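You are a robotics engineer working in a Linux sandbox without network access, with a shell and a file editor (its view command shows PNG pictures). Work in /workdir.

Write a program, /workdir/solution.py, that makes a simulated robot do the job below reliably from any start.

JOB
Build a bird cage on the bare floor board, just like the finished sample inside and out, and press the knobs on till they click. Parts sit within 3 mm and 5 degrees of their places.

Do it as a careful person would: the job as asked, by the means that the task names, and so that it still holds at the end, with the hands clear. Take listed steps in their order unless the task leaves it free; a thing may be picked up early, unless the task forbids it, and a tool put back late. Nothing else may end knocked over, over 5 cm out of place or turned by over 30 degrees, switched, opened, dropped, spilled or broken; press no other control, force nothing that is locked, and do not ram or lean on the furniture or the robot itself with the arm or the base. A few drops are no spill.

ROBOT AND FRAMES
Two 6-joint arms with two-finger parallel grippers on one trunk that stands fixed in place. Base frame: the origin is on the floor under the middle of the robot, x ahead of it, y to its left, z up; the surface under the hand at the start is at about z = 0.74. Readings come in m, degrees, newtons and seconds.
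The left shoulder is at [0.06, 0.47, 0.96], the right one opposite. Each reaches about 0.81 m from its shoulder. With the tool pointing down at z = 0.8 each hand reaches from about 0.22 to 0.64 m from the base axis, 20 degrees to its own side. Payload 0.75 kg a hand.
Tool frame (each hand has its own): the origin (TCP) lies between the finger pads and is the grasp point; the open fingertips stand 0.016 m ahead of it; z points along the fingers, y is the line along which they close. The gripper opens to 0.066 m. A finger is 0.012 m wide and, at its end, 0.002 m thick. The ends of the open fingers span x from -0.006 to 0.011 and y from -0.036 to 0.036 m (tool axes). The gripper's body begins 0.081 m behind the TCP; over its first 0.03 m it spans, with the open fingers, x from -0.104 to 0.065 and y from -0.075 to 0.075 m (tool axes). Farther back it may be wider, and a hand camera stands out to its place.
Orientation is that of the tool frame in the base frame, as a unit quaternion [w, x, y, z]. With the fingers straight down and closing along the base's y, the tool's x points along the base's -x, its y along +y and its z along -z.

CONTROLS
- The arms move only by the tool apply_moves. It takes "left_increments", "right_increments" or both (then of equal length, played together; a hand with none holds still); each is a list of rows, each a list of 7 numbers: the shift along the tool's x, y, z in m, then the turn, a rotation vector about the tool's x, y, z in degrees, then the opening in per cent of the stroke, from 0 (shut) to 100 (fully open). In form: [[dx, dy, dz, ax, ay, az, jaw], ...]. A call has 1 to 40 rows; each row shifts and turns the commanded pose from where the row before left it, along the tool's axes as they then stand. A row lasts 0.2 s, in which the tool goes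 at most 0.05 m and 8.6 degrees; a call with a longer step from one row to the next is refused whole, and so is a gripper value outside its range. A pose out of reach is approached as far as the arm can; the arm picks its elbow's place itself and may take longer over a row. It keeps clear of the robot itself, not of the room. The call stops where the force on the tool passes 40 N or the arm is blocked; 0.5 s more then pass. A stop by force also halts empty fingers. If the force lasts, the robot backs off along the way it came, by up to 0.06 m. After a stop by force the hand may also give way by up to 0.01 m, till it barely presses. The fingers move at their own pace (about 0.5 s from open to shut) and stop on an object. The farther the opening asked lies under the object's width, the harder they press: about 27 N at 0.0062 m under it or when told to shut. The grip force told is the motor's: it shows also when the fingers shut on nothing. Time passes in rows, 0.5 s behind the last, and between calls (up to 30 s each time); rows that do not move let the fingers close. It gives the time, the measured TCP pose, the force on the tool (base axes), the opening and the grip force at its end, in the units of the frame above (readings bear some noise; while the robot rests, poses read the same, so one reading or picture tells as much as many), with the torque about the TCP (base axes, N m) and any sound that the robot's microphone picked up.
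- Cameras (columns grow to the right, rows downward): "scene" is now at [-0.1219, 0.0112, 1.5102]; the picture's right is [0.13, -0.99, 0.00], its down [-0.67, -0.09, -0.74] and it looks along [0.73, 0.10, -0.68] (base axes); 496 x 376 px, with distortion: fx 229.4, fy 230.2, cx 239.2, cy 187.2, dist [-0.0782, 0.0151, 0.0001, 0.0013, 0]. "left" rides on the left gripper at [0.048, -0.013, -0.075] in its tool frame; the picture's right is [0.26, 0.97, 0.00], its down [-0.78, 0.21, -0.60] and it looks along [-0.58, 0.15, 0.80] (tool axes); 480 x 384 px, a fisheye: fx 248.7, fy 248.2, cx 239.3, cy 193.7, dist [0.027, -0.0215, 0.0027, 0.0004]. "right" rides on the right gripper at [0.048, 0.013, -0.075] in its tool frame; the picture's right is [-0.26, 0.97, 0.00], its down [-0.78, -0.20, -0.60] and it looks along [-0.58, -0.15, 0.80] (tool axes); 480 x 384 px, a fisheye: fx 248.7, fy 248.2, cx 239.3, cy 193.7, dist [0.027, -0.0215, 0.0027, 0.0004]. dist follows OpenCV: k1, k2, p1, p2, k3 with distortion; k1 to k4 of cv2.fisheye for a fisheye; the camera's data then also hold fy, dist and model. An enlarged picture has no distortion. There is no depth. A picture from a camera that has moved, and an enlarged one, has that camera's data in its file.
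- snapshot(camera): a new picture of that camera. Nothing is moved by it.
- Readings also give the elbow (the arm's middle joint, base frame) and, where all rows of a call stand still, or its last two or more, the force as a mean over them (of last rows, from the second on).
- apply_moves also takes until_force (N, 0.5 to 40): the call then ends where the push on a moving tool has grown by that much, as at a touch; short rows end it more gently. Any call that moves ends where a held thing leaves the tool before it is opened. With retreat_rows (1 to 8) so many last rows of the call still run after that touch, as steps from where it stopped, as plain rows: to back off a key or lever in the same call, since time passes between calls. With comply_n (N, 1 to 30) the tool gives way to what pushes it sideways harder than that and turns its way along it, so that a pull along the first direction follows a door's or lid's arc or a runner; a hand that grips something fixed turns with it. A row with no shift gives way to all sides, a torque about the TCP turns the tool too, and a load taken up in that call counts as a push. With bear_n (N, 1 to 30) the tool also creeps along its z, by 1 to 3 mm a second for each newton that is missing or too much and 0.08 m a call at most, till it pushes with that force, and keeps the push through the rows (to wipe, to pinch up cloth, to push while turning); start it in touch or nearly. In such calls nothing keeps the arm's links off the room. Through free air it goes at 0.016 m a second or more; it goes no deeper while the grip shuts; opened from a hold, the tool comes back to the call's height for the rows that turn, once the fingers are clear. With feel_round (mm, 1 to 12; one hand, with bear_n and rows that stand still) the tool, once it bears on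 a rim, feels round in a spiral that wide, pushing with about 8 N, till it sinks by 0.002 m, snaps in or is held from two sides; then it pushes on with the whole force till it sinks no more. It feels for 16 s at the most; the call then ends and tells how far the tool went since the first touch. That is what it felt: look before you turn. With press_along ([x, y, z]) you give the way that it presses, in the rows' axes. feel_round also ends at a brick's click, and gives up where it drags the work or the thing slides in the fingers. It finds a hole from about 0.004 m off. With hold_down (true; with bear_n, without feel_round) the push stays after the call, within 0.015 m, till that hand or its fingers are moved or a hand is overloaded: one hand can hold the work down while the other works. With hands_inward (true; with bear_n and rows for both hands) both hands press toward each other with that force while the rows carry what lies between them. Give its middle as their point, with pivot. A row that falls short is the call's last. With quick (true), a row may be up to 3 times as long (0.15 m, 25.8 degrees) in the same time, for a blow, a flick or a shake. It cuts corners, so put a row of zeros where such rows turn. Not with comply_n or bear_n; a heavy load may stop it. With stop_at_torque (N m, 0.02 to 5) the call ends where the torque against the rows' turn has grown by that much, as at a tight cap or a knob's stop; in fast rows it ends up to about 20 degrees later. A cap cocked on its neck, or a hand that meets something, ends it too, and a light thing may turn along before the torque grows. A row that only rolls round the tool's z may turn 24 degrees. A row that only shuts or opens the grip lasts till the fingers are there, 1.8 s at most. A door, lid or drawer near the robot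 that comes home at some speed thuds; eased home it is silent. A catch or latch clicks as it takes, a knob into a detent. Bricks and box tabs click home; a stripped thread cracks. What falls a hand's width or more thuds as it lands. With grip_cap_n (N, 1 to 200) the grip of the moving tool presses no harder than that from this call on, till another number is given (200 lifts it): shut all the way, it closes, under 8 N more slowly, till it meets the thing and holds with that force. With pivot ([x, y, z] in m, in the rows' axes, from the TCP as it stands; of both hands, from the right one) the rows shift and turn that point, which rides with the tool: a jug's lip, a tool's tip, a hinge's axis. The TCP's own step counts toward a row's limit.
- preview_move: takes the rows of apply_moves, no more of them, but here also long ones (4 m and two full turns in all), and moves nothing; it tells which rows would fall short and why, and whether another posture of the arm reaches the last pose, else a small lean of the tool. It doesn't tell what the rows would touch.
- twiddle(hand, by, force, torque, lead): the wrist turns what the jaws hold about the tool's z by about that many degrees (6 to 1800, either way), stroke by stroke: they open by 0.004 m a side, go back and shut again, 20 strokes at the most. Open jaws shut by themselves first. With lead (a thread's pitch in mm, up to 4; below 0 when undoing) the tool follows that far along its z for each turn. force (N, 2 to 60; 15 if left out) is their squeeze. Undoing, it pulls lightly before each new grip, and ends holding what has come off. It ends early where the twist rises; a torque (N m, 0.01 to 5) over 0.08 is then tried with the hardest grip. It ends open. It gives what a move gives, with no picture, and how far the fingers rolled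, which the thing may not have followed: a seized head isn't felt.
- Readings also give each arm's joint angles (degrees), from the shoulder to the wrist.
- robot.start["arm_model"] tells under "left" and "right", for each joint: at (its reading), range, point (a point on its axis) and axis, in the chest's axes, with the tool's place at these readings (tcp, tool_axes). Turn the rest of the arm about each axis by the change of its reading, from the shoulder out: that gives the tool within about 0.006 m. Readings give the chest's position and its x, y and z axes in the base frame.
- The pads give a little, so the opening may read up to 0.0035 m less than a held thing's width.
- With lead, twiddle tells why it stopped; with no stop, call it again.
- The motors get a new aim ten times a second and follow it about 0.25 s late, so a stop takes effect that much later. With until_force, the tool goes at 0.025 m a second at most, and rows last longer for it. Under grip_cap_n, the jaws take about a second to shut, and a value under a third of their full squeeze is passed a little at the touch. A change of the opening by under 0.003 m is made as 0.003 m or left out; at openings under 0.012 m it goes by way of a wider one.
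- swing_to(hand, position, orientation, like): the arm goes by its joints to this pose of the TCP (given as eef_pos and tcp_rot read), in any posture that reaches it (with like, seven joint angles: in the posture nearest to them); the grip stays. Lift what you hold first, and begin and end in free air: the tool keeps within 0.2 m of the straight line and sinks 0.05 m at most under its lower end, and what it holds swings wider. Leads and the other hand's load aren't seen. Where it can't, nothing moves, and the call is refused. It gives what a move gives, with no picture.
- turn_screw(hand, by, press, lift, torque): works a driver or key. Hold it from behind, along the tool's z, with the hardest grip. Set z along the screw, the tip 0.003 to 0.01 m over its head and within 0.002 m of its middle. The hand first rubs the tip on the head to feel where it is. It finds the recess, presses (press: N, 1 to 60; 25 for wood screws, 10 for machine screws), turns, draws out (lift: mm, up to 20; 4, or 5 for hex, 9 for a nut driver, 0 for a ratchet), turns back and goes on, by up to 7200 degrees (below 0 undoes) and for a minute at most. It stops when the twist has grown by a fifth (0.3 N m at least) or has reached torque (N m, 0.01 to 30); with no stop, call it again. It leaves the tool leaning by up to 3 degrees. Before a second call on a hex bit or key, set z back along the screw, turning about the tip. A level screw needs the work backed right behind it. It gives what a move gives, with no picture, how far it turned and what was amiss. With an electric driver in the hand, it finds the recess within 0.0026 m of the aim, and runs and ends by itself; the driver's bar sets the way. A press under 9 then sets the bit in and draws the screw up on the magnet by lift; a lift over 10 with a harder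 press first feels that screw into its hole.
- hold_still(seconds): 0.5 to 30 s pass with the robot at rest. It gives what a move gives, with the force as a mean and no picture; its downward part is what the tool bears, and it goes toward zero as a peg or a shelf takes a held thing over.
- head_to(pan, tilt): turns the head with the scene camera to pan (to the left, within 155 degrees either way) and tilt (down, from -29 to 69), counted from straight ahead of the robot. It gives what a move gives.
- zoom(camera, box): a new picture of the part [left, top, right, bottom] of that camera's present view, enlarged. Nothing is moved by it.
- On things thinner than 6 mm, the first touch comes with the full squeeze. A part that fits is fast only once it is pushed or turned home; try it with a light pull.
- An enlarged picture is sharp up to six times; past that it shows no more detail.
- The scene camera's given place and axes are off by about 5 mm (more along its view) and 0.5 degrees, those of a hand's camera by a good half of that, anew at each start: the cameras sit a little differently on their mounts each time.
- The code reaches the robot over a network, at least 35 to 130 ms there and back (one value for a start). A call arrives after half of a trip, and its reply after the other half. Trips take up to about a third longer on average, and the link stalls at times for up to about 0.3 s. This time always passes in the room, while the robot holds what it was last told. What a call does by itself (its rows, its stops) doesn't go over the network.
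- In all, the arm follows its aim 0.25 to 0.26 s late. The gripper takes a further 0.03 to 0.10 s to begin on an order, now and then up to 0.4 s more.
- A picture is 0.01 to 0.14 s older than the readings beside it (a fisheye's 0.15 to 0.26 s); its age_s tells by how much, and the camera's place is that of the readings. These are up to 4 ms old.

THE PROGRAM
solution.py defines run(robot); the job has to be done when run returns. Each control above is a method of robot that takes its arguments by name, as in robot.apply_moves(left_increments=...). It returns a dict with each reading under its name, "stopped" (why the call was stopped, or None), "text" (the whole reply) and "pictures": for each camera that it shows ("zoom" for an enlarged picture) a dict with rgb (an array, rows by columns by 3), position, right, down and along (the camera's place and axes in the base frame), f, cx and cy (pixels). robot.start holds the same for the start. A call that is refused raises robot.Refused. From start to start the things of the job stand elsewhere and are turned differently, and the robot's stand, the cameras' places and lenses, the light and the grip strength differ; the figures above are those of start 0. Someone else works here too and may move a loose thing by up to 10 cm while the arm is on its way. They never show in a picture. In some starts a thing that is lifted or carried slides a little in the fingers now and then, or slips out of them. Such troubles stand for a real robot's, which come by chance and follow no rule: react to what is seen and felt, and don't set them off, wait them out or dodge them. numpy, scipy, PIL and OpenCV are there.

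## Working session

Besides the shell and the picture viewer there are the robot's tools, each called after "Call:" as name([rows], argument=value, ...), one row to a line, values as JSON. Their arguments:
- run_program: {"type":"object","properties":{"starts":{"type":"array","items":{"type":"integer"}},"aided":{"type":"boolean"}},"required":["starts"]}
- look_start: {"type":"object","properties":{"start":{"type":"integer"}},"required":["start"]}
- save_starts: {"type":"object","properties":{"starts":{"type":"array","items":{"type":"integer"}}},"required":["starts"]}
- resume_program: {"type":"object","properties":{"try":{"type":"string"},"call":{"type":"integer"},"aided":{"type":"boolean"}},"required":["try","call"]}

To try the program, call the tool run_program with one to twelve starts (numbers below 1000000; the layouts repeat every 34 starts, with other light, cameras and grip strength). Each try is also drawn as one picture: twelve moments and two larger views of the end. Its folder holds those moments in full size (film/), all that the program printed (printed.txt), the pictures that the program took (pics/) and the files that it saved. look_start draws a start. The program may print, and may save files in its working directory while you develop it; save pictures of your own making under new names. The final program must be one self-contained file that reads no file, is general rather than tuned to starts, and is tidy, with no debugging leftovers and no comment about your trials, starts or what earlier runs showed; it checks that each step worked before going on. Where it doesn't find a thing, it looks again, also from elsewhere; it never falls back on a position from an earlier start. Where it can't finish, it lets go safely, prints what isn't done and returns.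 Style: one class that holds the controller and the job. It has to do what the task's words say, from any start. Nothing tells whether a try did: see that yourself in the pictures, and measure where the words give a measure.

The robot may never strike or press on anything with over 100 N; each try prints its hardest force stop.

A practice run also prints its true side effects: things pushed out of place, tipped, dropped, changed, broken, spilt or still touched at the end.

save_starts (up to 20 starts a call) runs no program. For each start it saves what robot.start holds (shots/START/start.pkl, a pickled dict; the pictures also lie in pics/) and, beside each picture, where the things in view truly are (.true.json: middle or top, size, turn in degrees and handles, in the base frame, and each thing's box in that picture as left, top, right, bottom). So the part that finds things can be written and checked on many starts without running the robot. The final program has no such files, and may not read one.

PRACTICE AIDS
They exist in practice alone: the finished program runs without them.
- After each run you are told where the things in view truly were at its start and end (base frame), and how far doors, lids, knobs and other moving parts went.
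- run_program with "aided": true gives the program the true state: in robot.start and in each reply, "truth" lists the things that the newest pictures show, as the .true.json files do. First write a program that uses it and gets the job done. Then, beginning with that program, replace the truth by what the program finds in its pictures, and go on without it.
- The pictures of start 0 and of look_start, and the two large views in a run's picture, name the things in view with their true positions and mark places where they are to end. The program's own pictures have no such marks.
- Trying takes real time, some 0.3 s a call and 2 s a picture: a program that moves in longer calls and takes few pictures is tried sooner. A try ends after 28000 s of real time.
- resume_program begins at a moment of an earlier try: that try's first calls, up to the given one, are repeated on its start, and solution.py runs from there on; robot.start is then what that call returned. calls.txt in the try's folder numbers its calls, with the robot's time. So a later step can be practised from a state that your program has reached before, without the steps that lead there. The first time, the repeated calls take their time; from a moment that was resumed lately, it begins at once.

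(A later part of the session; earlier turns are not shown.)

```bash
cd /workdir && cat src/g_plan.py src/d_grips.py
```

```text
    # ------------------------------------------------------------ choosing grips and spots

    def stances(self, arm, places, grips, rise):
        """How awkward each grip is at each place, and the joints: backed off, at the place, half risen and risen."""
        tools = places[:, None] @ grips
        joints = self.joints_for(arm, np.stack([tools @ shift(z=-BACK_OFF), tools, shift(z=rise / 2) @ tools,
                                                shift(z=rise) @ tools], 2))
        cost = awkwardness(joints).max(-2)
        cost[np.abs(np.diff(joints, axis=-3)).max((-3, -1)) > 50] = np.inf
        return cost.min(-1), np.take_along_axis(joints, cost.argmin(-1)[..., None, None, None], -2)[..., 0, :]

    def tightness(self, arm, joints, width, opening, obstacles):
        """A cost for each stance that grows as the arm comes near to things."""
        if not len(joints):
            return np.zeros(0)
        way = np.concatenate([joints, (joints[:, :2] + joints[:, 1:3]) / 2], 1)
        widths = np.tile([opening, opening, width, width, opening, width], len(way))
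        gaps = self.gaps(arm, way.reshape(-1, 6), obstacles, widths, 0.018).reshape(len(way), -1)
        gaps = np.minimum(gaps.min(1), gaps[:, 0] / 2)
        return np.where(gaps > 0.0012, (np.maximum(0.009 - gaps, 0) / 0.005) ** 2, np.inf)

    def takes(self, arm, part, how, but=()):
        """The cost of taking a part where it is by each grip, and the stances."""
        (cost,), (joints,) = self.stances(arm, world(part)[None], how.tools, how.lift)
        able, obstacles = np.isfinite(cost), self.obstacles(arm, [part, *but], other_arm=False)
        cost[able] += how.costs[able] + self.tightness(arm, joints[able], how.width, how.opening, obstacles)
        return cost + self.chance.uniform(0, min(self.setbacks, 3), len(cost)), joints  # after failures, try other grips

    def offers(self, part, how):
        """For each arm that can take a part, or already holds it, the grips with their costs and stances."""
        for arm in self.arms:
            if arm.held is part:
                return [(arm, inv(part.local)[None], np.zeros(1), arm.joints[None])]
        found = [(arm, *self.takes(arm, part, how)) for arm in self.arms if not arm.held]
        return [(arm, how.tools[np.isfinite(cost)], cost[np.isfinite(cost)], joints[np.isfinite(cost), 0])
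                for arm, cost, joints in found if np.isfinite(cost).any()]

    def plan(self, part, how, offers, goals, rise, extra=0.0, but=None):
        """The best of the offered grips to take a part to one of the goals, each of which may cost extra."""
        best = SimpleNamespace(cost=np.inf, part=part)
        for arm, grips, taking, take in offers if len(goals) else ():
            obstacles = self.obstacles(arm, [part, but], other_arm=False)
            putting, put_down = self.stances(arm, shift(z=how.drop) @ goals, grips, rise - how.drop)
            total = putting + taking + np.reshape(extra, (-1, 1))
            order = np.argsort(total, axis=None)[:min(np.isfinite(total).sum(), 1500)]
            for first in range(0, len(order), 20):
                goal, grip = np.unravel_index(order[first:first + 20], total.shape)
                if total[goal[0], grip[0]] > best.cost:
                    break
                cost = total[goal, grip] + self.tightness(arm, put_down[goal, grip], how.width, how.width + 0.01, obstacles)
                k = cost.argmin()
                if cost[k] < best.cost:
                    best = SimpleNamespace(cost=cost[k], arm=arm, part=part, how=how, grip=grips[grip[k]],
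                                           goal=goals[goal[k]], start=world(part).copy(), place=None,
                                           take=take[grip[k]], hover=put_down[goal[k], grip[k], 3])
        return best

    @staticmethod
    def goals(place, board):
        """The poses that look the same as a part in its place, on a board with the given pose."""
        return board @ place.local @ about(2, np.arange(0, 360, place.symmetry))

    def plans_for(self, part, places):
        """A plan to take the part to each of the places."""
        how, plans = HANDLING[part.kind], []
        offers = self.offers(part, how)
        for place in places:
            goals = self.goals(place, world(self.board))[:None if place.kind == part.kind else 0]
            plans.append(self.plan(part, how, offers, goals, how.depth + HOVER, but=place.part))
            plans[-1].place = place
        return plans

    def share_out(self, parts, places):
        """The plans that bring the parts to the places at the least cost, and that cost."""
        plans = [self.plans_for(part, places) for part in parts]
        cost = np.reshape([min(plan.cost, 20) + 99 * (plan.part.kind != plan.place.kind) for row in plans for plan in row],
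                          (len(parts), len(places)))
        pairs = linear_sum_assignment(cost)
        return [plans[i][j] for i, j in zip(*pairs)], cost[pairs].sum()

    @staticmethod
    @contextmanager
    def supposing(moves):
        """Suppose for a while that parts have gone to other poses."""
        before = [(part, part.local) for part, _ in moves]
        for part, T in moves:
            put(part, T)
        yield
        for part, local in before:
            part.local = local

    def first_of(self, parts, places):
        """The plan to go on with: the one after which the rest is easiest."""
        def outlook(plan):
            with self.supposing([(plan.part, plan.goal)]):
                return 1.2 * plan.cost + self.share_out([part for part in parts if part is not plan.part],
                                                        [place for place in places if place is not plan.place])[1]

        plans = self.share_out(parts, places)[0]
        return min([plan for plan in plans if np.isfinite(plan.cost)], key=outlook, default=plans[0])

    def placing(self, arm, place, boards):
        """How awkward each grip is at a place, for each pose of the board."""
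        how = HANDLING[place.kind]
        goals = np.array([self.goals(place, board)[::max(1, 45 // place.symmetry)] for board in boards])
        cost = self.stances(arm, shift(z=how.drop) @ goals.reshape(-1, 4, 4), how.tools, how.depth + HOVER - how.drop)[0]
        return cost.reshape(*goals.shape[:2], -1).min(1)

    def puts(self, arm, part, places):
        """The cost of putting a part in the easiest of the places by each grip."""
        how = HANDLING[part.kind]
        goals = np.concatenate([self.goals(place, world(self.board))[::max(1, 90 // place.symmetry)] for place in places])
        cost, joints = self.stances(arm, shift(z=how.drop) @ goals, how.tools, how.depth + HOVER - how.drop)
        able, obstacles = np.isfinite(cost), self.obstacles(arm, [part], other_arm=False)
        cost[able] += self.tightness(arm, joints[able], how.width, how.width + 0.01, obstacles)
        return cost.min(0) + how.costs

    def plan_handover(self, part, places):
        """A plan for one hand to hold a part out to the other, which takes it to a place or else hands it back."""
        usual, best = HANDLING[part.kind], SimpleNamespace(cost=np.inf)
        middle = middle_of(part)
        poses = np.array([pose(self.chance.uniform((0.3, -0.15, 0.88), (0.5, 0.15, 1.15)), turn) @ pose(-middle)
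                          for turn in Rotation.from_quat(self.chance.standard_normal((700, 4))).as_matrix()])
        obstacles = boxes_of([thing for thing in self.things if thing is not part])
        poses = poses[self.room(part, poses, obstacles) > 0.05]
        puts = {arm.name: self.puts(arm, part, places) for arm in self.arms}
        for how in handlings(part.kind):
            for giver, grips, taking, take in self.offers(part, how):
                taker, first = self.other(giver), np.argsort(taking)[:16]
                gaps = np.array([hand_gaps(grip, how, usual.tools, usual) for grip in grips[first]])
                pairs = (taking[first, None] + np.minimum(puts[taker.name], puts[giver.name].min() + usual.costs + 5)
                         + np.where(gaps > 0.001, ((0.02 - gaps) / 0.012) ** 2, np.inf))
                for i, j in zip(*np.unravel_index(np.argsort(pairs, axis=None)[:40], pairs.shape)):
                    if pairs[i, j] >= best.cost:
                        break
                    both = (grips[first[i]], usual.tools[j])
                    (giving, give), (getting, get) = [self.stances(arm, poses, grip[None], 0)
                                                      for arm, grip in zip((giver, taker), both)]
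                    levers = sum(length(poses[:, :2, :3] @ (grip[:3, 3] - middle)) for grip in both)
                    total = (pairs[i, j] + giving[:, 0] + getting[:, 0] + 6 * levers
                             + 0.4 * length(np.nan_to_num(give[:, 0, 1] - take[first[i]]) * JOINT_SWEEP))
                    for k in np.argsort(total)[:6]:
                        if total[k] < best.cost and self.may_meet(giver, give[k, 0], get[k, 0], usual.opening, obstacles):
                            onward = SimpleNamespace(cost=0, arm=taker, part=part, how=usual, grip=both[1], start=poses[k],
                                                     take=get[k, 0, 0])
                            best = SimpleNamespace(cost=total[k], arm=giver, part=part, how=how, grip=both[0], onward=onward,
                                                   start=world(part).copy(), take=take[first[i]], hover=give[k, 0, 1])
        return best

    def may_meet(self, giver, give, get, opening, obstacles):
        """Whether two arms in these stances are clear of the things and, but for their fingers, of each other."""
        (ours, halves), (theirs, _) = [self.arm_boxes(arm, joints[:2], opening)
                                       for arm, joints in ((giver, give), (self.other(giver), get))]
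        fingers = sum(len(finger.shape.halves) for finger in giver.fingers)
        return all(least_gaps(one, halves, obstacles).min() > 0.03
                   and least_gaps(one[:, :-fingers], halves[:-fingers], heaped(two, halves)).min() > 0.02
                   for one, two in ((ours, theirs), (theirs, ours)))

    def onward(self, kind, spots, board, handover=np.inf):
        """How awkward it is to take a part from each of the spots to a place, on a board with the given pose."""
        how, cost = HANDLING[kind], np.full(len(spots), 12.0)
        for arm in self.arms if len(spots) else ():
            placing = np.min([self.placing(arm, place, [board])[0] for place in self.places
                              if place.kind == kind and not place.part], 0) + how.costs
            cost = np.minimum(cost, (self.stances(arm, spots, how.tools, how.lift)[0] + np.minimum(placing, handover)).min(1))
        return cost

    @staticmethod
    def room(thing, poses, obstacles):
        """The gap between a thing in each pose and some boxes."""
        return least_gaps(poses[:, None] @ thing.shape.middles, thing.shape.halves, obstacles, False, 0.12)

    def on_table(self, poses, points):
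        """How far inside the table's front edge the points lie, at the least, for each pose."""
        spots = poses @ np.c_[points, np.ones(len(points))].T
        return (spots[:, 0] - self.edge(spots[:, 1])).min(1)

    def plan_aside(self, part, way=(), anyhow=False):
        """A plan to lay a part on a free spot, out of the way of the cage, from where it can go to its place."""
        how = HANDLING["lying knob" if part.kind == "knob" else part.kind]
        spots = np.array([flat(*spot, 0, yaw) for *spot, yaw in
                          self.chance.uniform((0.27, -0.52, 0), (0.68, 0.55, 360), (2500, 3))])
        spots = spots @ (fallen_poses(part, len(spots), self.chance) if anyhow else RESTS[part.kind])
        spots[:100, :2, 3] = world(part)[:2, 3]
        room = self.room(part, spots, boxes_of([thing for thing in self.things if thing is not part]))
        room = np.minimum(room, self.room(part, spots, swept(self.board, [self.site])) - 0.04)
        room = np.minimum(room, self.room(part, spots, way)) if len(way) else room
        inside = self.on_table(spots, corners([frame("", kind=part.kind)]))
        good = np.flatnonzero((room > 0.018) & (inside > 0.02))[:300]
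        extra = (self.onward(part.kind, spots[good], self.site) + (np.maximum(0.08 - room[good], 0) / 0.04) ** 2
                 + np.maximum(0.05 - inside[good], 0) / 0.03 + 2 * length(spots[good, :2, 3] - world(part)[:2, 3]))
        if anyhow:
            extra = 100 * (spots[good, 2, :3] @ middle_of(part) + spots[good, 2, 3])
        best = np.argsort(extra)[:None if anyhow else 60]
        return self.plan(part, how, self.offers(part, how), spots[good[best]], how.lift, extra[best])

    def hemmed_in(self):
        """The knobs that can't be taken well once the cage stands."""
        parts, places = [sorted((thing for thing in group if thing.kind != "knob"), key=lambda thing: thing.kind)
                         for group in (self.parts, self.places)]
        with self.supposing([(part, world(place)) for part, place in zip(parts, places)]):
            return [knob for knob in self.loose_and_small() if knob.kind == "knob"
                    and self.room(knob, world(knob)[None], boxes_of([self.board]))[0] < 0.11
                    and min(self.takes(arm, knob, HANDLING["lying knob"])[0].min() for arm in self.arms) > 2]

    def loose_and_small(self):
        return [part for part in self.parts if part in self.things and part.parent is None and part.kind in ("knob", "cup")]

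    def sweep(self, thing, goal, how=None):
        """Poses along which a thing can be dragged to a goal, the small things in that way, and a cost."""
        small, start = self.loose_and_small(), world(thing)
        large = boxes_of([other for other in self.things if other not in small and not rides_on(other, thing)])
        twist, count = difference(goal, start), 60
        vias = twist * self.chance.uniform(0, 1, (count, 2))[:, [0, 0, 0, 1, 1, 1]]
        vias[:, :2] += self.chance.normal(0, 0.045, (count, 2))
        vias[0] = twist / 2
        paths = np.array([[nudged(start, t) for t in np.vstack([np.linspace(0, via, 9), np.linspace(via, twist, 9)[1:]])]
                          for via in vias])
        poses = paths.reshape(-1, 4, 4)
        room = self.room(thing, poses, large).reshape(count, -1)
        hits = np.array([self.room(thing, poses, boxes_of([other])).reshape(count, -1)[:, 1:].min(1) < 0.01 for other in small])
        cost = (np.maximum(np.minimum(room[:, 0] - 0.002, 0.012) - room.min(1), 0) / 0.003 + np.sum(hits, 0)
                + 3 * (length(vias[:, :2]) + length(vias[:, :2] - twist[:2])))
        cost += 100 * np.maximum(0.06 - self.on_table(poses, np.zeros((1, 3))).reshape(count, -1).min(1), 0)
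        if how:
            awkward = np.min([(self.stances(arm, poses, how.tools, how.lift)[0] + how.costs).min(1) for arm in self.arms], 0)
            cost += 0.5 * np.minimum(awkward, 8).reshape(count, -1).max(1)
        k = cost.argmin()
        return SimpleNamespace(path=paths[k], cost=cost[k], in_way=[other for other, hit in zip(small, hits) if hit[k]])

    def best_site(self, thing, poses, cost):
        """Of the poses with their costs, the best one to drag a thing to."""
        cost = cost + 0.6 * sum(self.room(thing, poses, boxes_of([other])) < 0.01 for other in self.loose_and_small())
        return poses[min(np.argsort(cost)[:8], key=lambda k: cost[k] + 0.5 * self.sweep(thing, poses[k]).cost)]

    def free_sites(self, thing, poses, feet):
        """Those of the poses in which a thing is clear of the other large things, with its feet on the table."""
        small = self.loose_and_small()
        large = boxes_of([other for other in self.things if other not in small and not rides_on(other, thing)])
        poses = poses[(self.room(thing, poses, large) > 0.02) & (self.on_table(poses, feet) > 0.006)]
        if not len(poses):
            raise RuntimeError(f"there is no room for the {thing.name} within reach")
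        return poses

    def building_site(self):
        """A pose of the board in which the arms reach all its places."""
        boards = np.array([flat(x, y, 0, yaw) @ RESTS["board"] for x in np.arange(0.36, 0.5, 0.02)
                           for y in np.arange(-0.1, 0.19, 0.025) for yaw in range(0, 360, 15)])
        boards = self.free_sites(self.board, boards, FEET)
        boards = boards[np.argsort(boards[:, 0, 3] + 0.3 * np.abs(boards[:, 1, 3] - 0.04))[:260]]
        cost = (0.8 + self.pulls ** 2 / 6) * length(rotvec(boards @ inv(world(self.board))))
        for kind in sorted({place.kind for place in self.places}):
            how, parts = HANDLING[kind], [part for part in self.parts if part.kind == kind and part in self.things]
            # Taking a part is counted no dearer than laying it aside first.
            taking = [np.min([how.costs + 4] + [self.takes(arm, part, how, self.parts)[0] for part in parts], 0)
                      for arm in self.arms]
            for place in self.places:
                if place.kind == kind and kind != "cup":
                    cost += np.minimum(15, np.min([(self.placing(arm, place, boards) + grips).min(1)
                                                   for arm, grips in zip(self.arms, taking)], 0))
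        return self.best_site(self.board, boards, cost)

    def rack_site(self, part):
        """A pose of its rack from which a part can go to its place more easily; None if there is none."""
        rack, spread = part.parent, np.array([0.04, 0.04, 0, 0, 0, 15 * DEG])
        racks = np.array([nudged(world(rack), twist) for twist in self.chance.standard_normal((400, 6)) * spread])
        racks = self.free_sites(rack, racks, corners([frame("", kind=rack.kind)]) * 0.7)
        away = np.array([self.displacement(T, rack.home) for T in racks])
        now, *cost = self.onward(part.kind, np.array([world(part), *racks @ part.local]), world(self.board), 4)
        return self.best_site(rack, racks, cost + away + (away > 1)) if min(cost + away) + 1.5 < now else None

    def pinch_site(self):
        """A pose to which the board can be hooked, without turning, to be pinched more easily; None if there is none."""
        how, steps = HANDLING["board"], np.arange(-0.2, 0.21, 0.02)
        boards = self.free_sites(self.board, np.array([shift(x, y) for x in steps for y in steps]) @ world(self.board), FEET)
        away, cost = length(boards[:, :2, 3] - self.site[:2, 3]), []
        for T in [world(self.board), *boards[np.argsort(away)[:80]]]:
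            with self.supposing([(self.board, T)]):
                cost.append(min(self.takes(arm, self.board, how, self.loose_and_small())[0].min() for arm in self.arms))
        if min(cost) + 2 < cost[0]:
            return self.best_site(self.board, boards[np.argsort(away)[:80]], cost[1:] + 10 * np.sort(away)[:80])
        return None

    @staticmethod
    def displacement(T, home):
        """How far a rack stands from its own pose; up to 1, it may be left so."""
        off = difference(T, home)
        return max(length(off[:3]) / 0.03, length(off[3:]) / (15 * DEG))

    def plan_pull(self, thing, how, path):
        """The arm and grip that drag a thing best, and farthest, along a path."""
        best = SimpleNamespace(cost=np.inf)
        for arm in self.arms:
            awkward, joints = self.stances(arm, path, how.tools, how.lift)
            awkward[1:][np.abs(np.diff(joints[:, :, 1], axis=0)).max(-1) > 30] = np.inf
            cost = np.maximum.accumulate(awkward) + how.costs + np.linspace(10, 0, len(path))[:, None]
            cost[:2] = np.inf
            obstacles = self.obstacles(arm, self.group_of(thing), other_arm=False)
            taking = self.takes(arm, thing, how)[0]
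            for grip in np.argsort(cost.min(0) + taking)[:25]:
                able = np.isfinite(np.maximum.accumulate(awkward[:, grip]))
                tight = np.full(len(path), np.inf)
                tight[able] = self.tightness(arm, joints[able, grip], how.width, how.width, obstacles)
                total = cost[:, grip] + np.maximum.accumulate(tight) + taking[grip]
                if total.min() < best.cost:
                    best = SimpleNamespace(cost=total.min(), arm=arm, part=thing, how=how, grip=how.tools[grip],
                                           start=path[0], take=joints[0, grip, 0], path=path[1:total.argmin() + 1])
        return best

# ---------------------------------------------------------------- how each thing is held

PINCH = np.array([0.0028, 0, 0.0055])  # the middle of the pads in the tool's frame
FINGERTIP = np.array([(-0.0012, 0, 0.0161), (0.0076, 0, 0.0161)])  # the corners of a fingertip
BACK_OFF, HOVER = 0.045, 0.012
ALL_ROUND = range(0, 360, 15)


def handling(kind, width, spare, points, azimuths, tilts, cost, uprights=(np.eye(4),), shallow=0, by_tips=False,
             squeeze=200, lift=30, depth=0, drop=0):
    """A thing's grips: at points, closing across each azimuth, leaning by each tilt, and either way round.

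    The middle of the pads comes to the point, or with by_tips the lower corner of the fingertips. In mm: the thing's
    width there, how much wider the jaws open, how much nearer to the fingertips than usual it is held, how far it is
    lifted when taken, how deep it goes into its place, and how far it slides home by its own weight.
    """
    tools, costs = [], []
    for point, upright, azimuth, tilt, roll in itertools.product(points, uprights, azimuths, tilts, (0, 180)):
        turn = about(2, azimuth) @ about(1, 180 - tilt) @ about(2, roll)
        middle = FINGERTIP[apply(turn, FINGERTIP)[:, 2].argmin()] if by_tips else PINCH + UP * shallow * MM
        tools.append(pose(np.multiply(point, MM)) @ upright @ turn @ pose(-middle))
        costs.append(cost(point, azimuth, tilt) if tilt > 0 or roll == 0 else np.inf)
    tools, costs = np.array(tools), np.array(costs)
    own = SHAPES[kind].middles, SHAPES[kind].halves
    free = least_gaps(tools[:, None] @ SHAPES["hand"].middles, SHAPES["hand"].halves, own, table=False) > 0.006
    free &= np.isfinite(costs)
    return SimpleNamespace(width=width * MM, opening=(width + spare) * MM, squeeze=squeeze, depth=depth * MM,
                           lift=lift * MM, drop=drop * MM, tools=tools[free], costs=costs[free])


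def leaning(best, leeway):
    return lambda point, azimuth, tilt: ((tilt - best) / leeway) ** 2


def perch_cost(point, azimuth, tilt):
    """The fingers straddle the perch's bar, or else reach in under it from the side."""
    under = point[2] < 50
    return (tilt / 90) ** 2 + 0.7 * under if azimuth % 180 or (under and tilt >= 45) else np.inf


def wall_handlings(kind, half, offsets):
    """A wall is held by its top rail, and let go in its grooves before it is home: held lower down, its corners would
    lever the posts over. Lying flat, it is taken by a stile."""
    return {kind: handling(kind, 6, 18, [(x, 0, 141) for x in offsets], (0, 180), range(0, 71, 10),
                           lambda point, azimuth, tilt: (point[0] / 55) ** 2 + (tilt / 70) ** 2,
                           lift=36, depth=POST_HEIGHT, drop=55),
            "lying " + kind: handling(kind, 12, 6, [(x, 0, z) for x in (6 - half, half - 6) for z in (52, 97)], (90, 270),
                                      range(0, 46, 15), leaning(0, 30), [about(0, a) @ shift(z=-1.6 * MM) for a in (90, -90)],
                                      by_tips=True)}


def hand_boxes(tools, width):
    """The boxes of a hand with its fingers so wide apart, for each pose of the tool."""
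    parts = [(SHAPES["hand"], 0), (SHAPES["finger 1"], width / 2), (SHAPES["finger -1"], -width / 2)]
    return (tools[:, None] @ np.concatenate([shift(y=y) @ part.middles for part, y in parts]),
            np.concatenate([part.halves for part, _ in parts]))


def hand_gaps(grip, how, others, other_how):
    """The least gap between a hand at a grip and one at each of the other grips, as they open and back off in turn."""
    def states(tools, way):
        return [hand_boxes(tools @ shift(z=z), width) for z, width in
                ((0, way.width), (0, way.opening), (-BACK_OFF / 3, way.opening))]

    ours, theirs = [heaped(*boxes) for boxes in states(grip[None], how)], states(others, other_how)
    return np.min([least_gaps(*theirs[j], ours[i], False, 0.02) for i, j in ((0, 0), (0, 1), (0, 2), (1, 0), (2, 0))], 0)


def cheapest(plans):
    return min(plans, key=lambda plan: plan.cost, default=SimpleNamespace(cost=np.inf))


HANDLING = {
    "perch": handling("perch", 11, 22, [(0, 0, 56), (0, 0, 28)], range(0, 360, 90), range(0, 91, 15), perch_cost, depth=TENON),
    "cup": handling("cup", 38, 22, [(0, 0, 26)], ALL_ROUND, range(0, 61, 15), leaning(0, 60), squeeze=10, depth=RECESS_DEPTH),
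    "post": handling("post", 20, 16, [(0, 0, z) for z in (132, 105, 70)], range(0, 360, 90), range(15, 91, 15),
                     lambda point, azimuth, tilt: ((tilt - 40) / 80) ** 2 + 0.5 * (point[2] < 100), depth=TENON),
    "roof": handling("roof", 23, 24, [(0, 0, 27)], ALL_ROUND, range(0, 61, 15), leaning(0, 60), depth=PEG_TOP - POST_HEIGHT),
    "knob": handling("knob", 21, 20, [(0, 0, 13)], range(0, 360, 90), range(0, 121, 10), leaning(45, 80), shallow=5,
                     depth=16),
    **wall_handlings("short wall", 62, range(-40, 41, 20)),
    **wall_handlings("long wall", 102, range(-75, 76, 25)),
    **wall_handlings("door wall", 102, range(-75, 76, 25)),
    # A part that is only to be laid down elsewhere, or handed to the other arm, may be taken in more ways.
    "lying knob": handling("knob", 24.5, 23.5, [(0, 0, 13)], ALL_ROUND, range(0, 71, 14), uprights=[about(1, -90)], shallow=5,
                           cost=lambda point, azimuth, tilt: (tilt / 80) ** 2 + abs(wrap(azimuth, 180)) / 60),
    "lying cup": handling("cup", 38, 22, [(0, 0, 8)], ALL_ROUND, range(75, 181, 15), leaning(150, 90), squeeze=10),
    "lying post": handling("post", 20, 16, [(0, 0, z) for z in (25, 75, 125)], range(0, 360, 90), range(30, 151, 15),
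                           leaning(90, 80), shallow=5),
    "lying perch": handling("perch", 11, 18, [(0, 0, 24)], (0, 180), range(45, 151, 15), leaning(90, 80), shallow=6),
    "pressed knob": handling("knob", 6, 0, [(0, 0, KNOB_LENGTH - 0.5)], ALL_ROUND, range(8, 70, 10), leaning(15, 40),
                             by_tips=True, lift=5),
    # The board is dragged by the strip beside the cup's recess; fingers that spread in the recess can't turn it.
    "board": handling("board", 55, 10, [(97.5, 0, 0)], (90, 270), range(0, 51, 10), leaning(0, 40), shallow=2.5),
    "hooked board": handling("board", 30, -24, [(*RECESS, -3)], ALL_ROUND, range(0, 46, 15), leaning(0, 35), shallow=6),
    "wall rack": handling("wall rack", 16, 20, [(x, y, 16) for x in (-45, 45) for y in (-115, -70, -35, 0)], (90, 270),
                          range(0, 61, 15), leaning(15, 60))}
STAGES = (("cup",), ("post", "perch"), ("short wall", "door wall", "long wall"), ("roof",), ("knob",))


def handlings(kind):
    return [HANDLING[name] for name in (kind, "lying " + kind) if name in HANDLING]
```

```bash
cd /workdir && cat src/e_move.py
```

```text
# ---------------------------------------------------------------- the robot at its job

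class CageBuilder:
    """Controls the arms and the cameras, and builds the cage. A step that fails raises RuntimeError."""

    def __init__(self, robot):
        self.robot = robot
        self.chance = np.random.default_rng(0)
        self.belief = SimpleNamespace(frames=[], cov=np.zeros((0, 0)))
        self.arms = [self.new_arm("left", -1), self.new_arm("right", 1)]
        self.read(robot.start)
        for arm in self.arms:
            arm.camera = self.new_camera(arm.name, robot.start["pictures"][arm.name], arm.tool)
            arm.bracket = arm.camera.local.copy()
            loosen(self.belief, arm.camera, 5, 0.3)
        self.head = self.edge = self.site = None
        self.stale = True  # whether some thing's place has to be found anew
        self.things = [frame("platform", kind="platform")]  # those whose places are known
        self.kit, self.fallen, self.clicks = [], [], 0
        self.pulls = 0
        self.setbacks = 0  # steps that have failed since a part was last put in its place
        self.board = self.new_group("board", "board")
        self.sample = self.new_group("board", "sample", DESIGN)
        self.racks = [self.new_group(kind, kind, RACKED[kind]) for kind in RACKED]
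        for name in ("roof", "cup", "knob 1", "knob 2", "knob 3", "knob 4"):
            self.new_group(name.split()[0], name)
        self.parts = [thing for thing in self.kit if thing.kind in {kind for kind, *_ in DESIGN}
                      and thing.parent is not self.sample]
        for part in self.parts:
            if part.parent:
                self.seat(part, part.parent, world(part))
        self.places = [frame(kind, flat(*np.multiply(place, MM), yaw), self.board, kind) for kind, place, yaw, _ in DESIGN]
        for place, (*_, symmetry) in zip(self.places, DESIGN):
            place.symmetry, place.part, place.fast, place.tries = symmetry, None, place.kind != "knob", 0

    def new_arm(self, name, side):
        arm = SimpleNamespace(name=name, side=side, signs=np.array([side, 1, 1, side, 1, side]), seats=[], links=[],
                              mount=shift(0.06, -0.47 * side, 0.96), jaw=100.0, squeeze=200, aim=None,
                              adrift=True, held=None, grip_width=0.0, opening=STROKE, visited=[],
                              drift=np.zeros(6), friction=np.ones(6))
        arm.shoulder = link = frame(name + " shoulder", arm.mount)
        loosen(self.belief, link, 4, 0.35)
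        for k, (axis, kind, deviation) in enumerate(zip(JOINT_AXES, LINK_KINDS, JOINT_DOUBT)):
            arm.seats.append(frame(f"{name} joint {k}", parent=link))
            link = frame(f"{name} link {k}", parent=arm.seats[-1], kind=kind)
            loosen(self.belief, link, 0, deviation * np.eye(3)[axis])
            arm.links.append(link)
        arm.tool = frame(name + " hand", TOOL, link, "hand")
        loosen(self.belief, arm.tool, 0.3, 0.06)
        arm.fingers = [frame(f"{name} finger {s}", parent=arm.tool, kind=f"finger {s}") for s in (1, -1)]
        arm.body = [link for link in arm.links if link.shape] + [arm.tool] + arm.fingers
        return arm

    def new_camera(self, name, lens, parent=None):
        camera = frame(name, parent=parent)
        put(camera, lens_pose(lens))
        camera.lens, camera.tint, camera.tints = lens, np.zeros(2), []
        self.view_of(camera, lens)
        return camera

    def new_group(self, kind, name, riders=()):
        """A thing that rests on the table, with others that ride on it; its place is still unknown."""
        lead = frame(name, RESTS[kind], kind=kind)
        self.kit += [lead] + [frame(f"{sort} {k + 1} of the {name}", flat(*np.multiply(place, MM), yaw), lead, sort)
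                              for k, (sort, place, yaw, *_) in enumerate(riders)]
        return lead

    def group_of(self, lead):
        return [lead] + [thing for thing in self.kit if thing is not lead and rides_on(thing, lead)]

    def other(self, arm):
        return self.arms[arm is self.arms[0]]

    # ------------------------------------------------------------ readings

    def call(self, control, **arguments):
        reply = getattr(self.robot, control)(**arguments)
        if "left_eef_pos" in reply:
            self.read(reply)
        return reply

    def read(self, reply):
        for arm in self.arms:
            arm.joints = np.delete(reply[arm.name + "_joint angles"], 2) * arm.signs
            turn = Rotation.from_quat(np.roll(reply[arm.name + "_tcp_rot"], -1)).as_matrix()
            self.refine_joints(arm, pose(reply[arm.name + "_eef_pos"], turn), 0.05)
            arm.width = reply[arm.name + "_gripper_width"]
            for finger, side in zip(arm.fingers, (1, -1)):
                finger.local = shift(0, side * arm.width / 2)

    @staticmethod
    def refine_joints(arm, tool, degrees):
        """Make the rounded joint readings agree with a reading of the tool's pose that is good to so many degrees."""
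        links = chain(arm.mount, arm.joints)
        weight = 1 / np.repeat([0.1 * MM, degrees * DEG], 3)
        rates = joint_rates(links, tool[:3, 3]) * DEG * weight[:, None]
        arm.joints = arm.joints + np.linalg.solve(rates.T @ rates + np.eye(6) / 0.04 ** 2,
                                                  rates.T @ (weight * difference(tool, links[6])))
        for seat, link, axis, angle in zip(arm.seats, LINKS, JOINT_AXES, arm.joints):
            seat.local = link @ about(axis, angle)

    @staticmethod
    def offsets(arm):
        """How far the joints truly stand from their readings."""
        return rotvec(np.array([link.local for link in arm.links]))[np.arange(6), JOINT_AXES] / DEG

    def links_at(self, arm, joints):
        return chain(world(arm.shoulder), joints + self.offsets(arm))

    def joints_for(self, arm, tools):
        return wrap(postures(world(arm.shoulder), tools) - self.offsets(arm))

    # ------------------------------------------------------------ room to move

    def obstacles(self, arm, but=(), other_arm=True):
        things = self.things + (self.other(arm).body if other_arm else [])
        return boxes_of([thing for thing in things if thing is not arm.held and thing not in but])

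    def arm_boxes(self, arm, joints, width=None):
        """The boxes of the arm and its hand for each set of joint angles."""
        links = self.links_at(arm, joints)
        width = np.broadcast_to(max(arm.width, arm.jaw * STROKE / 100) if width is None else width, len(links))
        carriers = [links[:, k] for k, kind in enumerate(LINK_KINDS) if kind] + [links[:, 6]]
        for side in (1, -1):
            carriers.append(links[:, 6].copy())
            carriers[-1][:, :3, 3] += side * width[:, None] / 2 * links[:, 6, :3, 1]
        poses = np.concatenate([T[:, None] @ part.shape.middles for T, part in zip(carriers, arm.body)], 1)
        return poses, np.concatenate([part.shape.halves for part in arm.body])

    def gaps(self, arm, joints, obstacles, width=None, enough=0.04):
        return least_gaps(*self.arm_boxes(arm, joints, width), obstacles, True, enough)

    def loaded_gaps(self, arm, joints, obstacles):
        gaps = self.gaps(arm, joints, obstacles)
        if arm.held:
            poses = self.links_at(arm, joints)[:, 6:] @ arm.held.local @ arm.held.shape.middles
            gaps = np.minimum(gaps, least_gaps(poses, arm.held.shape.halves, obstacles))
        return gaps

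    def exits(self, arm, joints):
        """Joint angles that lead up and out of a posture."""
        T = self.links_at(arm, joints)[6]
        tools = [shift(z=up) @ T @ shift(z=-back) for up in (0.03, 0.07, 0.12, 0.18, 0.25) for back in (0, 0.06)]
        lifted = self.joints_for(arm, np.array(tools))[:, int(joints[4] < 0)]
        raised = joints - np.outer((8, 16, 24, 34), (0, 1, -0.5, 0, 0, 0))
        return np.vstack([lifted[np.isfinite(awkwardness(lifted))], raised])

    def route(self, arm, goal, margin=0.02):
        """Joint angles to pass through on a free way to the goal, from a random road map that is checked lazily."""
        obstacles, ends = self.obstacles(arm), np.array([arm.joints, goal])
        end_gaps = self.loaded_gaps(arm, ends, obstacles)
        ups = self.links_at(arm, ends)[:, 6, 2, :3]
        steady = 0.8 if arm.held and arm.held.kind in ("cup", "roof") else 0

        def free(joints):
            away = length((joints[:, None] - ends) * JOINT_SWEEP)
            need = np.minimum(margin, (np.minimum(end_gaps - 0.003, end_gaps / 2) + 0.08 * np.maximum(away - 0.03, 0)).min(1))
            tools = self.links_at(arm, joints)[:, 6]
            level = (tools[:, 2, :3] @ ups.T).max(1) > steady * ups[0] @ ups[1]
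            return (self.loaded_gaps(arm, joints, obstacles) >= need) & level & (tools[:, 0, 3] > 0.12)

        exits = [self.exits(arm, joints) for joints in ends]
        nodes, blocked, clear = ends, {}, set()
        for count, spread in ((0, 0), (40, 0.3), (80, 0.7), (120, 1.4)):
            first, last = [side[self.chance.integers(len(side), size=count)] for side in exits]
            more = first + np.clip(self.chance.uniform(-0.3, 1.3, (count, 1)), 0, 1) * (last - first)
            more += spread * self.chance.uniform(0, 1, (count, 1)) * (
                self.chance.standard_normal((count, 6)) * (18, 16, 22, 14, 16, 16) + (0, -16, 6, 0, 0, 0))
            more = np.vstack([more, *exits]) if count and len(nodes) == 2 else more
            more = more[np.isfinite(awkwardness(more))]
            nodes = np.vstack([nodes, more[free(more)]]) if len(more) else nodes
            spans = length((nodes[:, None] - nodes) * JOINT_SWEEP)
            cost = spans + 0.06 + sum(nearness(nodes * JOINT_SWEEP, spot * JOINT_SWEEP) for spot in blocked.values())
            for _ in range(1 + count // 2):
                for i, j in blocked:
                    cost[i, j] = cost[j, i] = 0
                before, way = dijkstra(cost, indices=1, return_predecessors=True)[1], [0]
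                if before[0] < 0:
                    break
                while way[-1] != 1:
                    way.append(before[way[-1]])
                for i, j in zip(way, way[1:]):
                    if (i, j) not in clear:
                        steps = np.linspace(nodes[i], nodes[j], 3 + int(spans[i, j] / 0.012))
                        hits = steps[~free(steps)]
                        if len(hits):
                            blocked[i, j] = hits[len(hits) // 2]
                            cost += nearness(nodes * JOINT_SWEEP, blocked[i, j] * JOINT_SWEEP)
                            break
                        clear.add((i, j))
                else:
                    return nodes[way]
        return None

    # ------------------------------------------------------------ moving

    def paced(self, arm, knots, pace):
        """Joint angles for each row along the knots, easing in and out; a pace of 1 is about 0.15 m/s."""
        tools = self.links_at(arm, knots)[:, 6]
        turns = length(rotvec(inv(tools[:-1]) @ tools[1:])) / DEG
        steps = np.max([length(np.diff(tools[:, :3, 3], axis=0)) / 0.03, turns / 5.5,
                        np.abs(np.diff(knots, axis=0)).max(1) / 7], axis=0)
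        total = np.r_[0, np.cumsum(steps + 1e-9)]
        count = int(1.2 * total[-1] / pace) + 2
        speed = np.minimum(np.minimum(np.arange(count) + 1, count - np.arange(count) - 0.5), 3.5)
        return np.stack([np.interp(np.cumsum(speed) / speed.sum() * total[-1], total, q) for q in knots.T], 1)

    def drive(self, arm, path, force=(0, 0, 0), touching=False):
        """Command joint angles row by row, ahead of them by their lag; with a force, so that the tool pushes so."""
        rows, steps = [], np.diff(np.vstack([arm.joints, path]), axis=0)
        for k, (joints, direction) in enumerate(zip(path, np.sign(steps) * (np.abs(steps).sum(0) > LEAST_TURNS))):
            links = chain(arm.mount, joints)
            rates = joint_rates(links, links[6, :3, 3])
            torques = gravity_torques(links) - (k + 1) / len(path) * np.dot(force, rates[:3])
            band = SOFTNESS[1] + SOFTNESS[2] * np.abs(torques)
            command = joints - SOFTNESS[0] * torques + direction * band * arm.friction
            start, goal = arm.aim, nudged(chain(arm.mount, command)[6], -arm.drift)
            twist = difference(goal, start)
            count = 1 + int(max(length(twist[:3]) / 0.049, length(twist[3:]) / DEG / 8.4))
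            for part in np.arange(1, count + 1) / count:
                row = inv(arm.aim) @ between(start, goal, part)
                rows.append([*row[:3, 3].tolist(), *(rotvec(row) / DEG).tolist(), arm.jaw])
                arm.aim = arm.aim @ row
        stopped = self.send(arm, rows)
        errors = (arm.joints - path[-1]) * np.abs(direction)
        if not touching and not stopped and np.abs(errors).max() < 2:
            most = np.repeat([2 * MM, 0.45 * DEG], 3)
            arm.drift += (0.1 if self.parked(arm) else 0.27) * np.clip(rates @ errors * DEG, -most, most)
            arm.friction = np.clip(arm.friction - 0.03 * np.clip(errors, -0.45, 0.45) * direction / band, 0.6, 1.6)
        return stopped

    def send(self, arm, rows, **options):
        """Run rows, and tell whether they were stopped; the commanded pose is then no longer known well."""
        for first in range(0, len(rows), 40):
            reply = self.call("apply_moves", **{arm.name + "_increments": rows[first:first + 40]}, **options)
            self.clicks += any(sound in reply["text"].partition("heard")[2] for sound in ("snap", "click"))
            if reply["stopped"]:
                arm.aim, arm.adrift = chain(arm.mount, arm.joints)[6], True
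                break
        loosen(self.belief, arm.tool, 0.08, 0.02)
        if arm.held and (arm.width < 0.3 * arm.grip_width or "left the tool" in str(reply["stopped"])):
            part, arm.held = arm.held, None
            self.lose(part)
            raise RuntimeError(f"the {part.name} has slipped out of the fingers")
        return bool(reply["stopped"])

    def swing(self, arm, joints):
        """Go to joint angles by the robot's own joint move, after which the commanded pose is known."""
        T = chain(arm.mount, joints)[6]
        turn = np.roll(Rotation.from_matrix(T[:3, :3]).as_quat(), 1)
        try:
            self.call("swing_to", hand=arm.name, position=T[:3, 3].tolist(), orientation=turn.tolist(),
                      like=np.insert(joints * arm.signs, 2, 0).tolist())
        except self.robot.Refused as refusal:
            raise RuntimeError(f"the {arm.name} arm can't swing: {refusal}") from refusal
        arm.aim, arm.adrift = T, False

    def travel(self, arm, goal):
        """Go through free air to the joint angles."""
        for _ in range(3):
            if arm.adrift and self.loaded_gaps(arm, arm.joints[None], self.obstacles(arm))[0] > 0.02:
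                self.swing(arm, arm.joints)
            way = self.route(arm, goal)
            if way is None and not self.parked(self.other(arm)) and not self.other(arm).held:
                self.park(self.other(arm))
                way = self.route(arm, goal)
            if way is None:
                way = self.route(arm, goal, 0.008)
            if way is None:
                raise RuntimeError(f"the {arm.name} arm finds no free way")
            legs = [self.paced(arm, np.linspace(a, b, 12), 0.8 if arm.held else 1.2) for a, b in zip(way, way[1:])]
            self.drive(arm, np.vstack(legs))
            arm.tool.local = TOOL.copy()
            loosen(self.belief, arm.tool, 0.3, 0.06, afresh=True)
            if np.abs(arm.joints - goal).max() < 3 and not arm.adrift:
                return
            arm.adrift = True
        raise RuntimeError(f"the {arm.name} arm doesn't get to its goal")

    def line(self, arm, *goals):
        """Joint angles that take the tool along straight lines through the poses; None if it can't go so."""
        tools = [world(arm.tool)]
        for goal in goals:
            start, twist = tools[-1], difference(goal, tools[-1])
            count = 1 + int(length(twist[:3]) / 0.008 + length(twist[3:]) / DEG / 3)
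            tools += [between(start, goal, part) for part in np.arange(1, count + 1) / count]
        knots = self.joints_for(arm, np.array(tools) @ inv(arm.tool.local) @ TOOL)[:, int(arm.joints[4] < 0)]
        knots[0] = arm.joints
        inside = np.all((knots > JOINT_LIMITS[0] + 1) & (knots < JOINT_LIMITS[1] - 1))
        return knots if inside and np.abs(np.diff(knots, axis=0)).max() < 20 else None

    def slide(self, arm, *goals, pace=0.4, **how):
        knots = self.line(arm, *goals)
        if knots is None:
            raise RuntimeError(f"the {arm.name} arm can't move straight there")
        return self.drive(arm, self.paced(arm, knots, pace), **how)

    def set_jaws(self, arm, width, squeeze=None):
        """Open or shut the fingers to a width, pressing no harder than the squeeze."""
        arm.jaw = float(np.clip(100 * width / STROKE, 0, 100))
        options = {} if squeeze in (None, arm.squeeze) else {"grip_cap_n": squeeze}
        arm.squeeze = squeeze or arm.squeeze
        return self.send(arm, [[0.0] * 6 + [arm.jaw]] * 3, **options)

    @staticmethod
    def parking(arm):
        return np.array([-8.0 * arm.side, -25, 100, 0, 95, 0])

    def parked(self, arm):
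        return np.abs(arm.joints - self.parking(arm)).max() < 4

    def park(self, arm):
        if not self.parked(arm):
            self.travel(arm, self.parking(arm))
```

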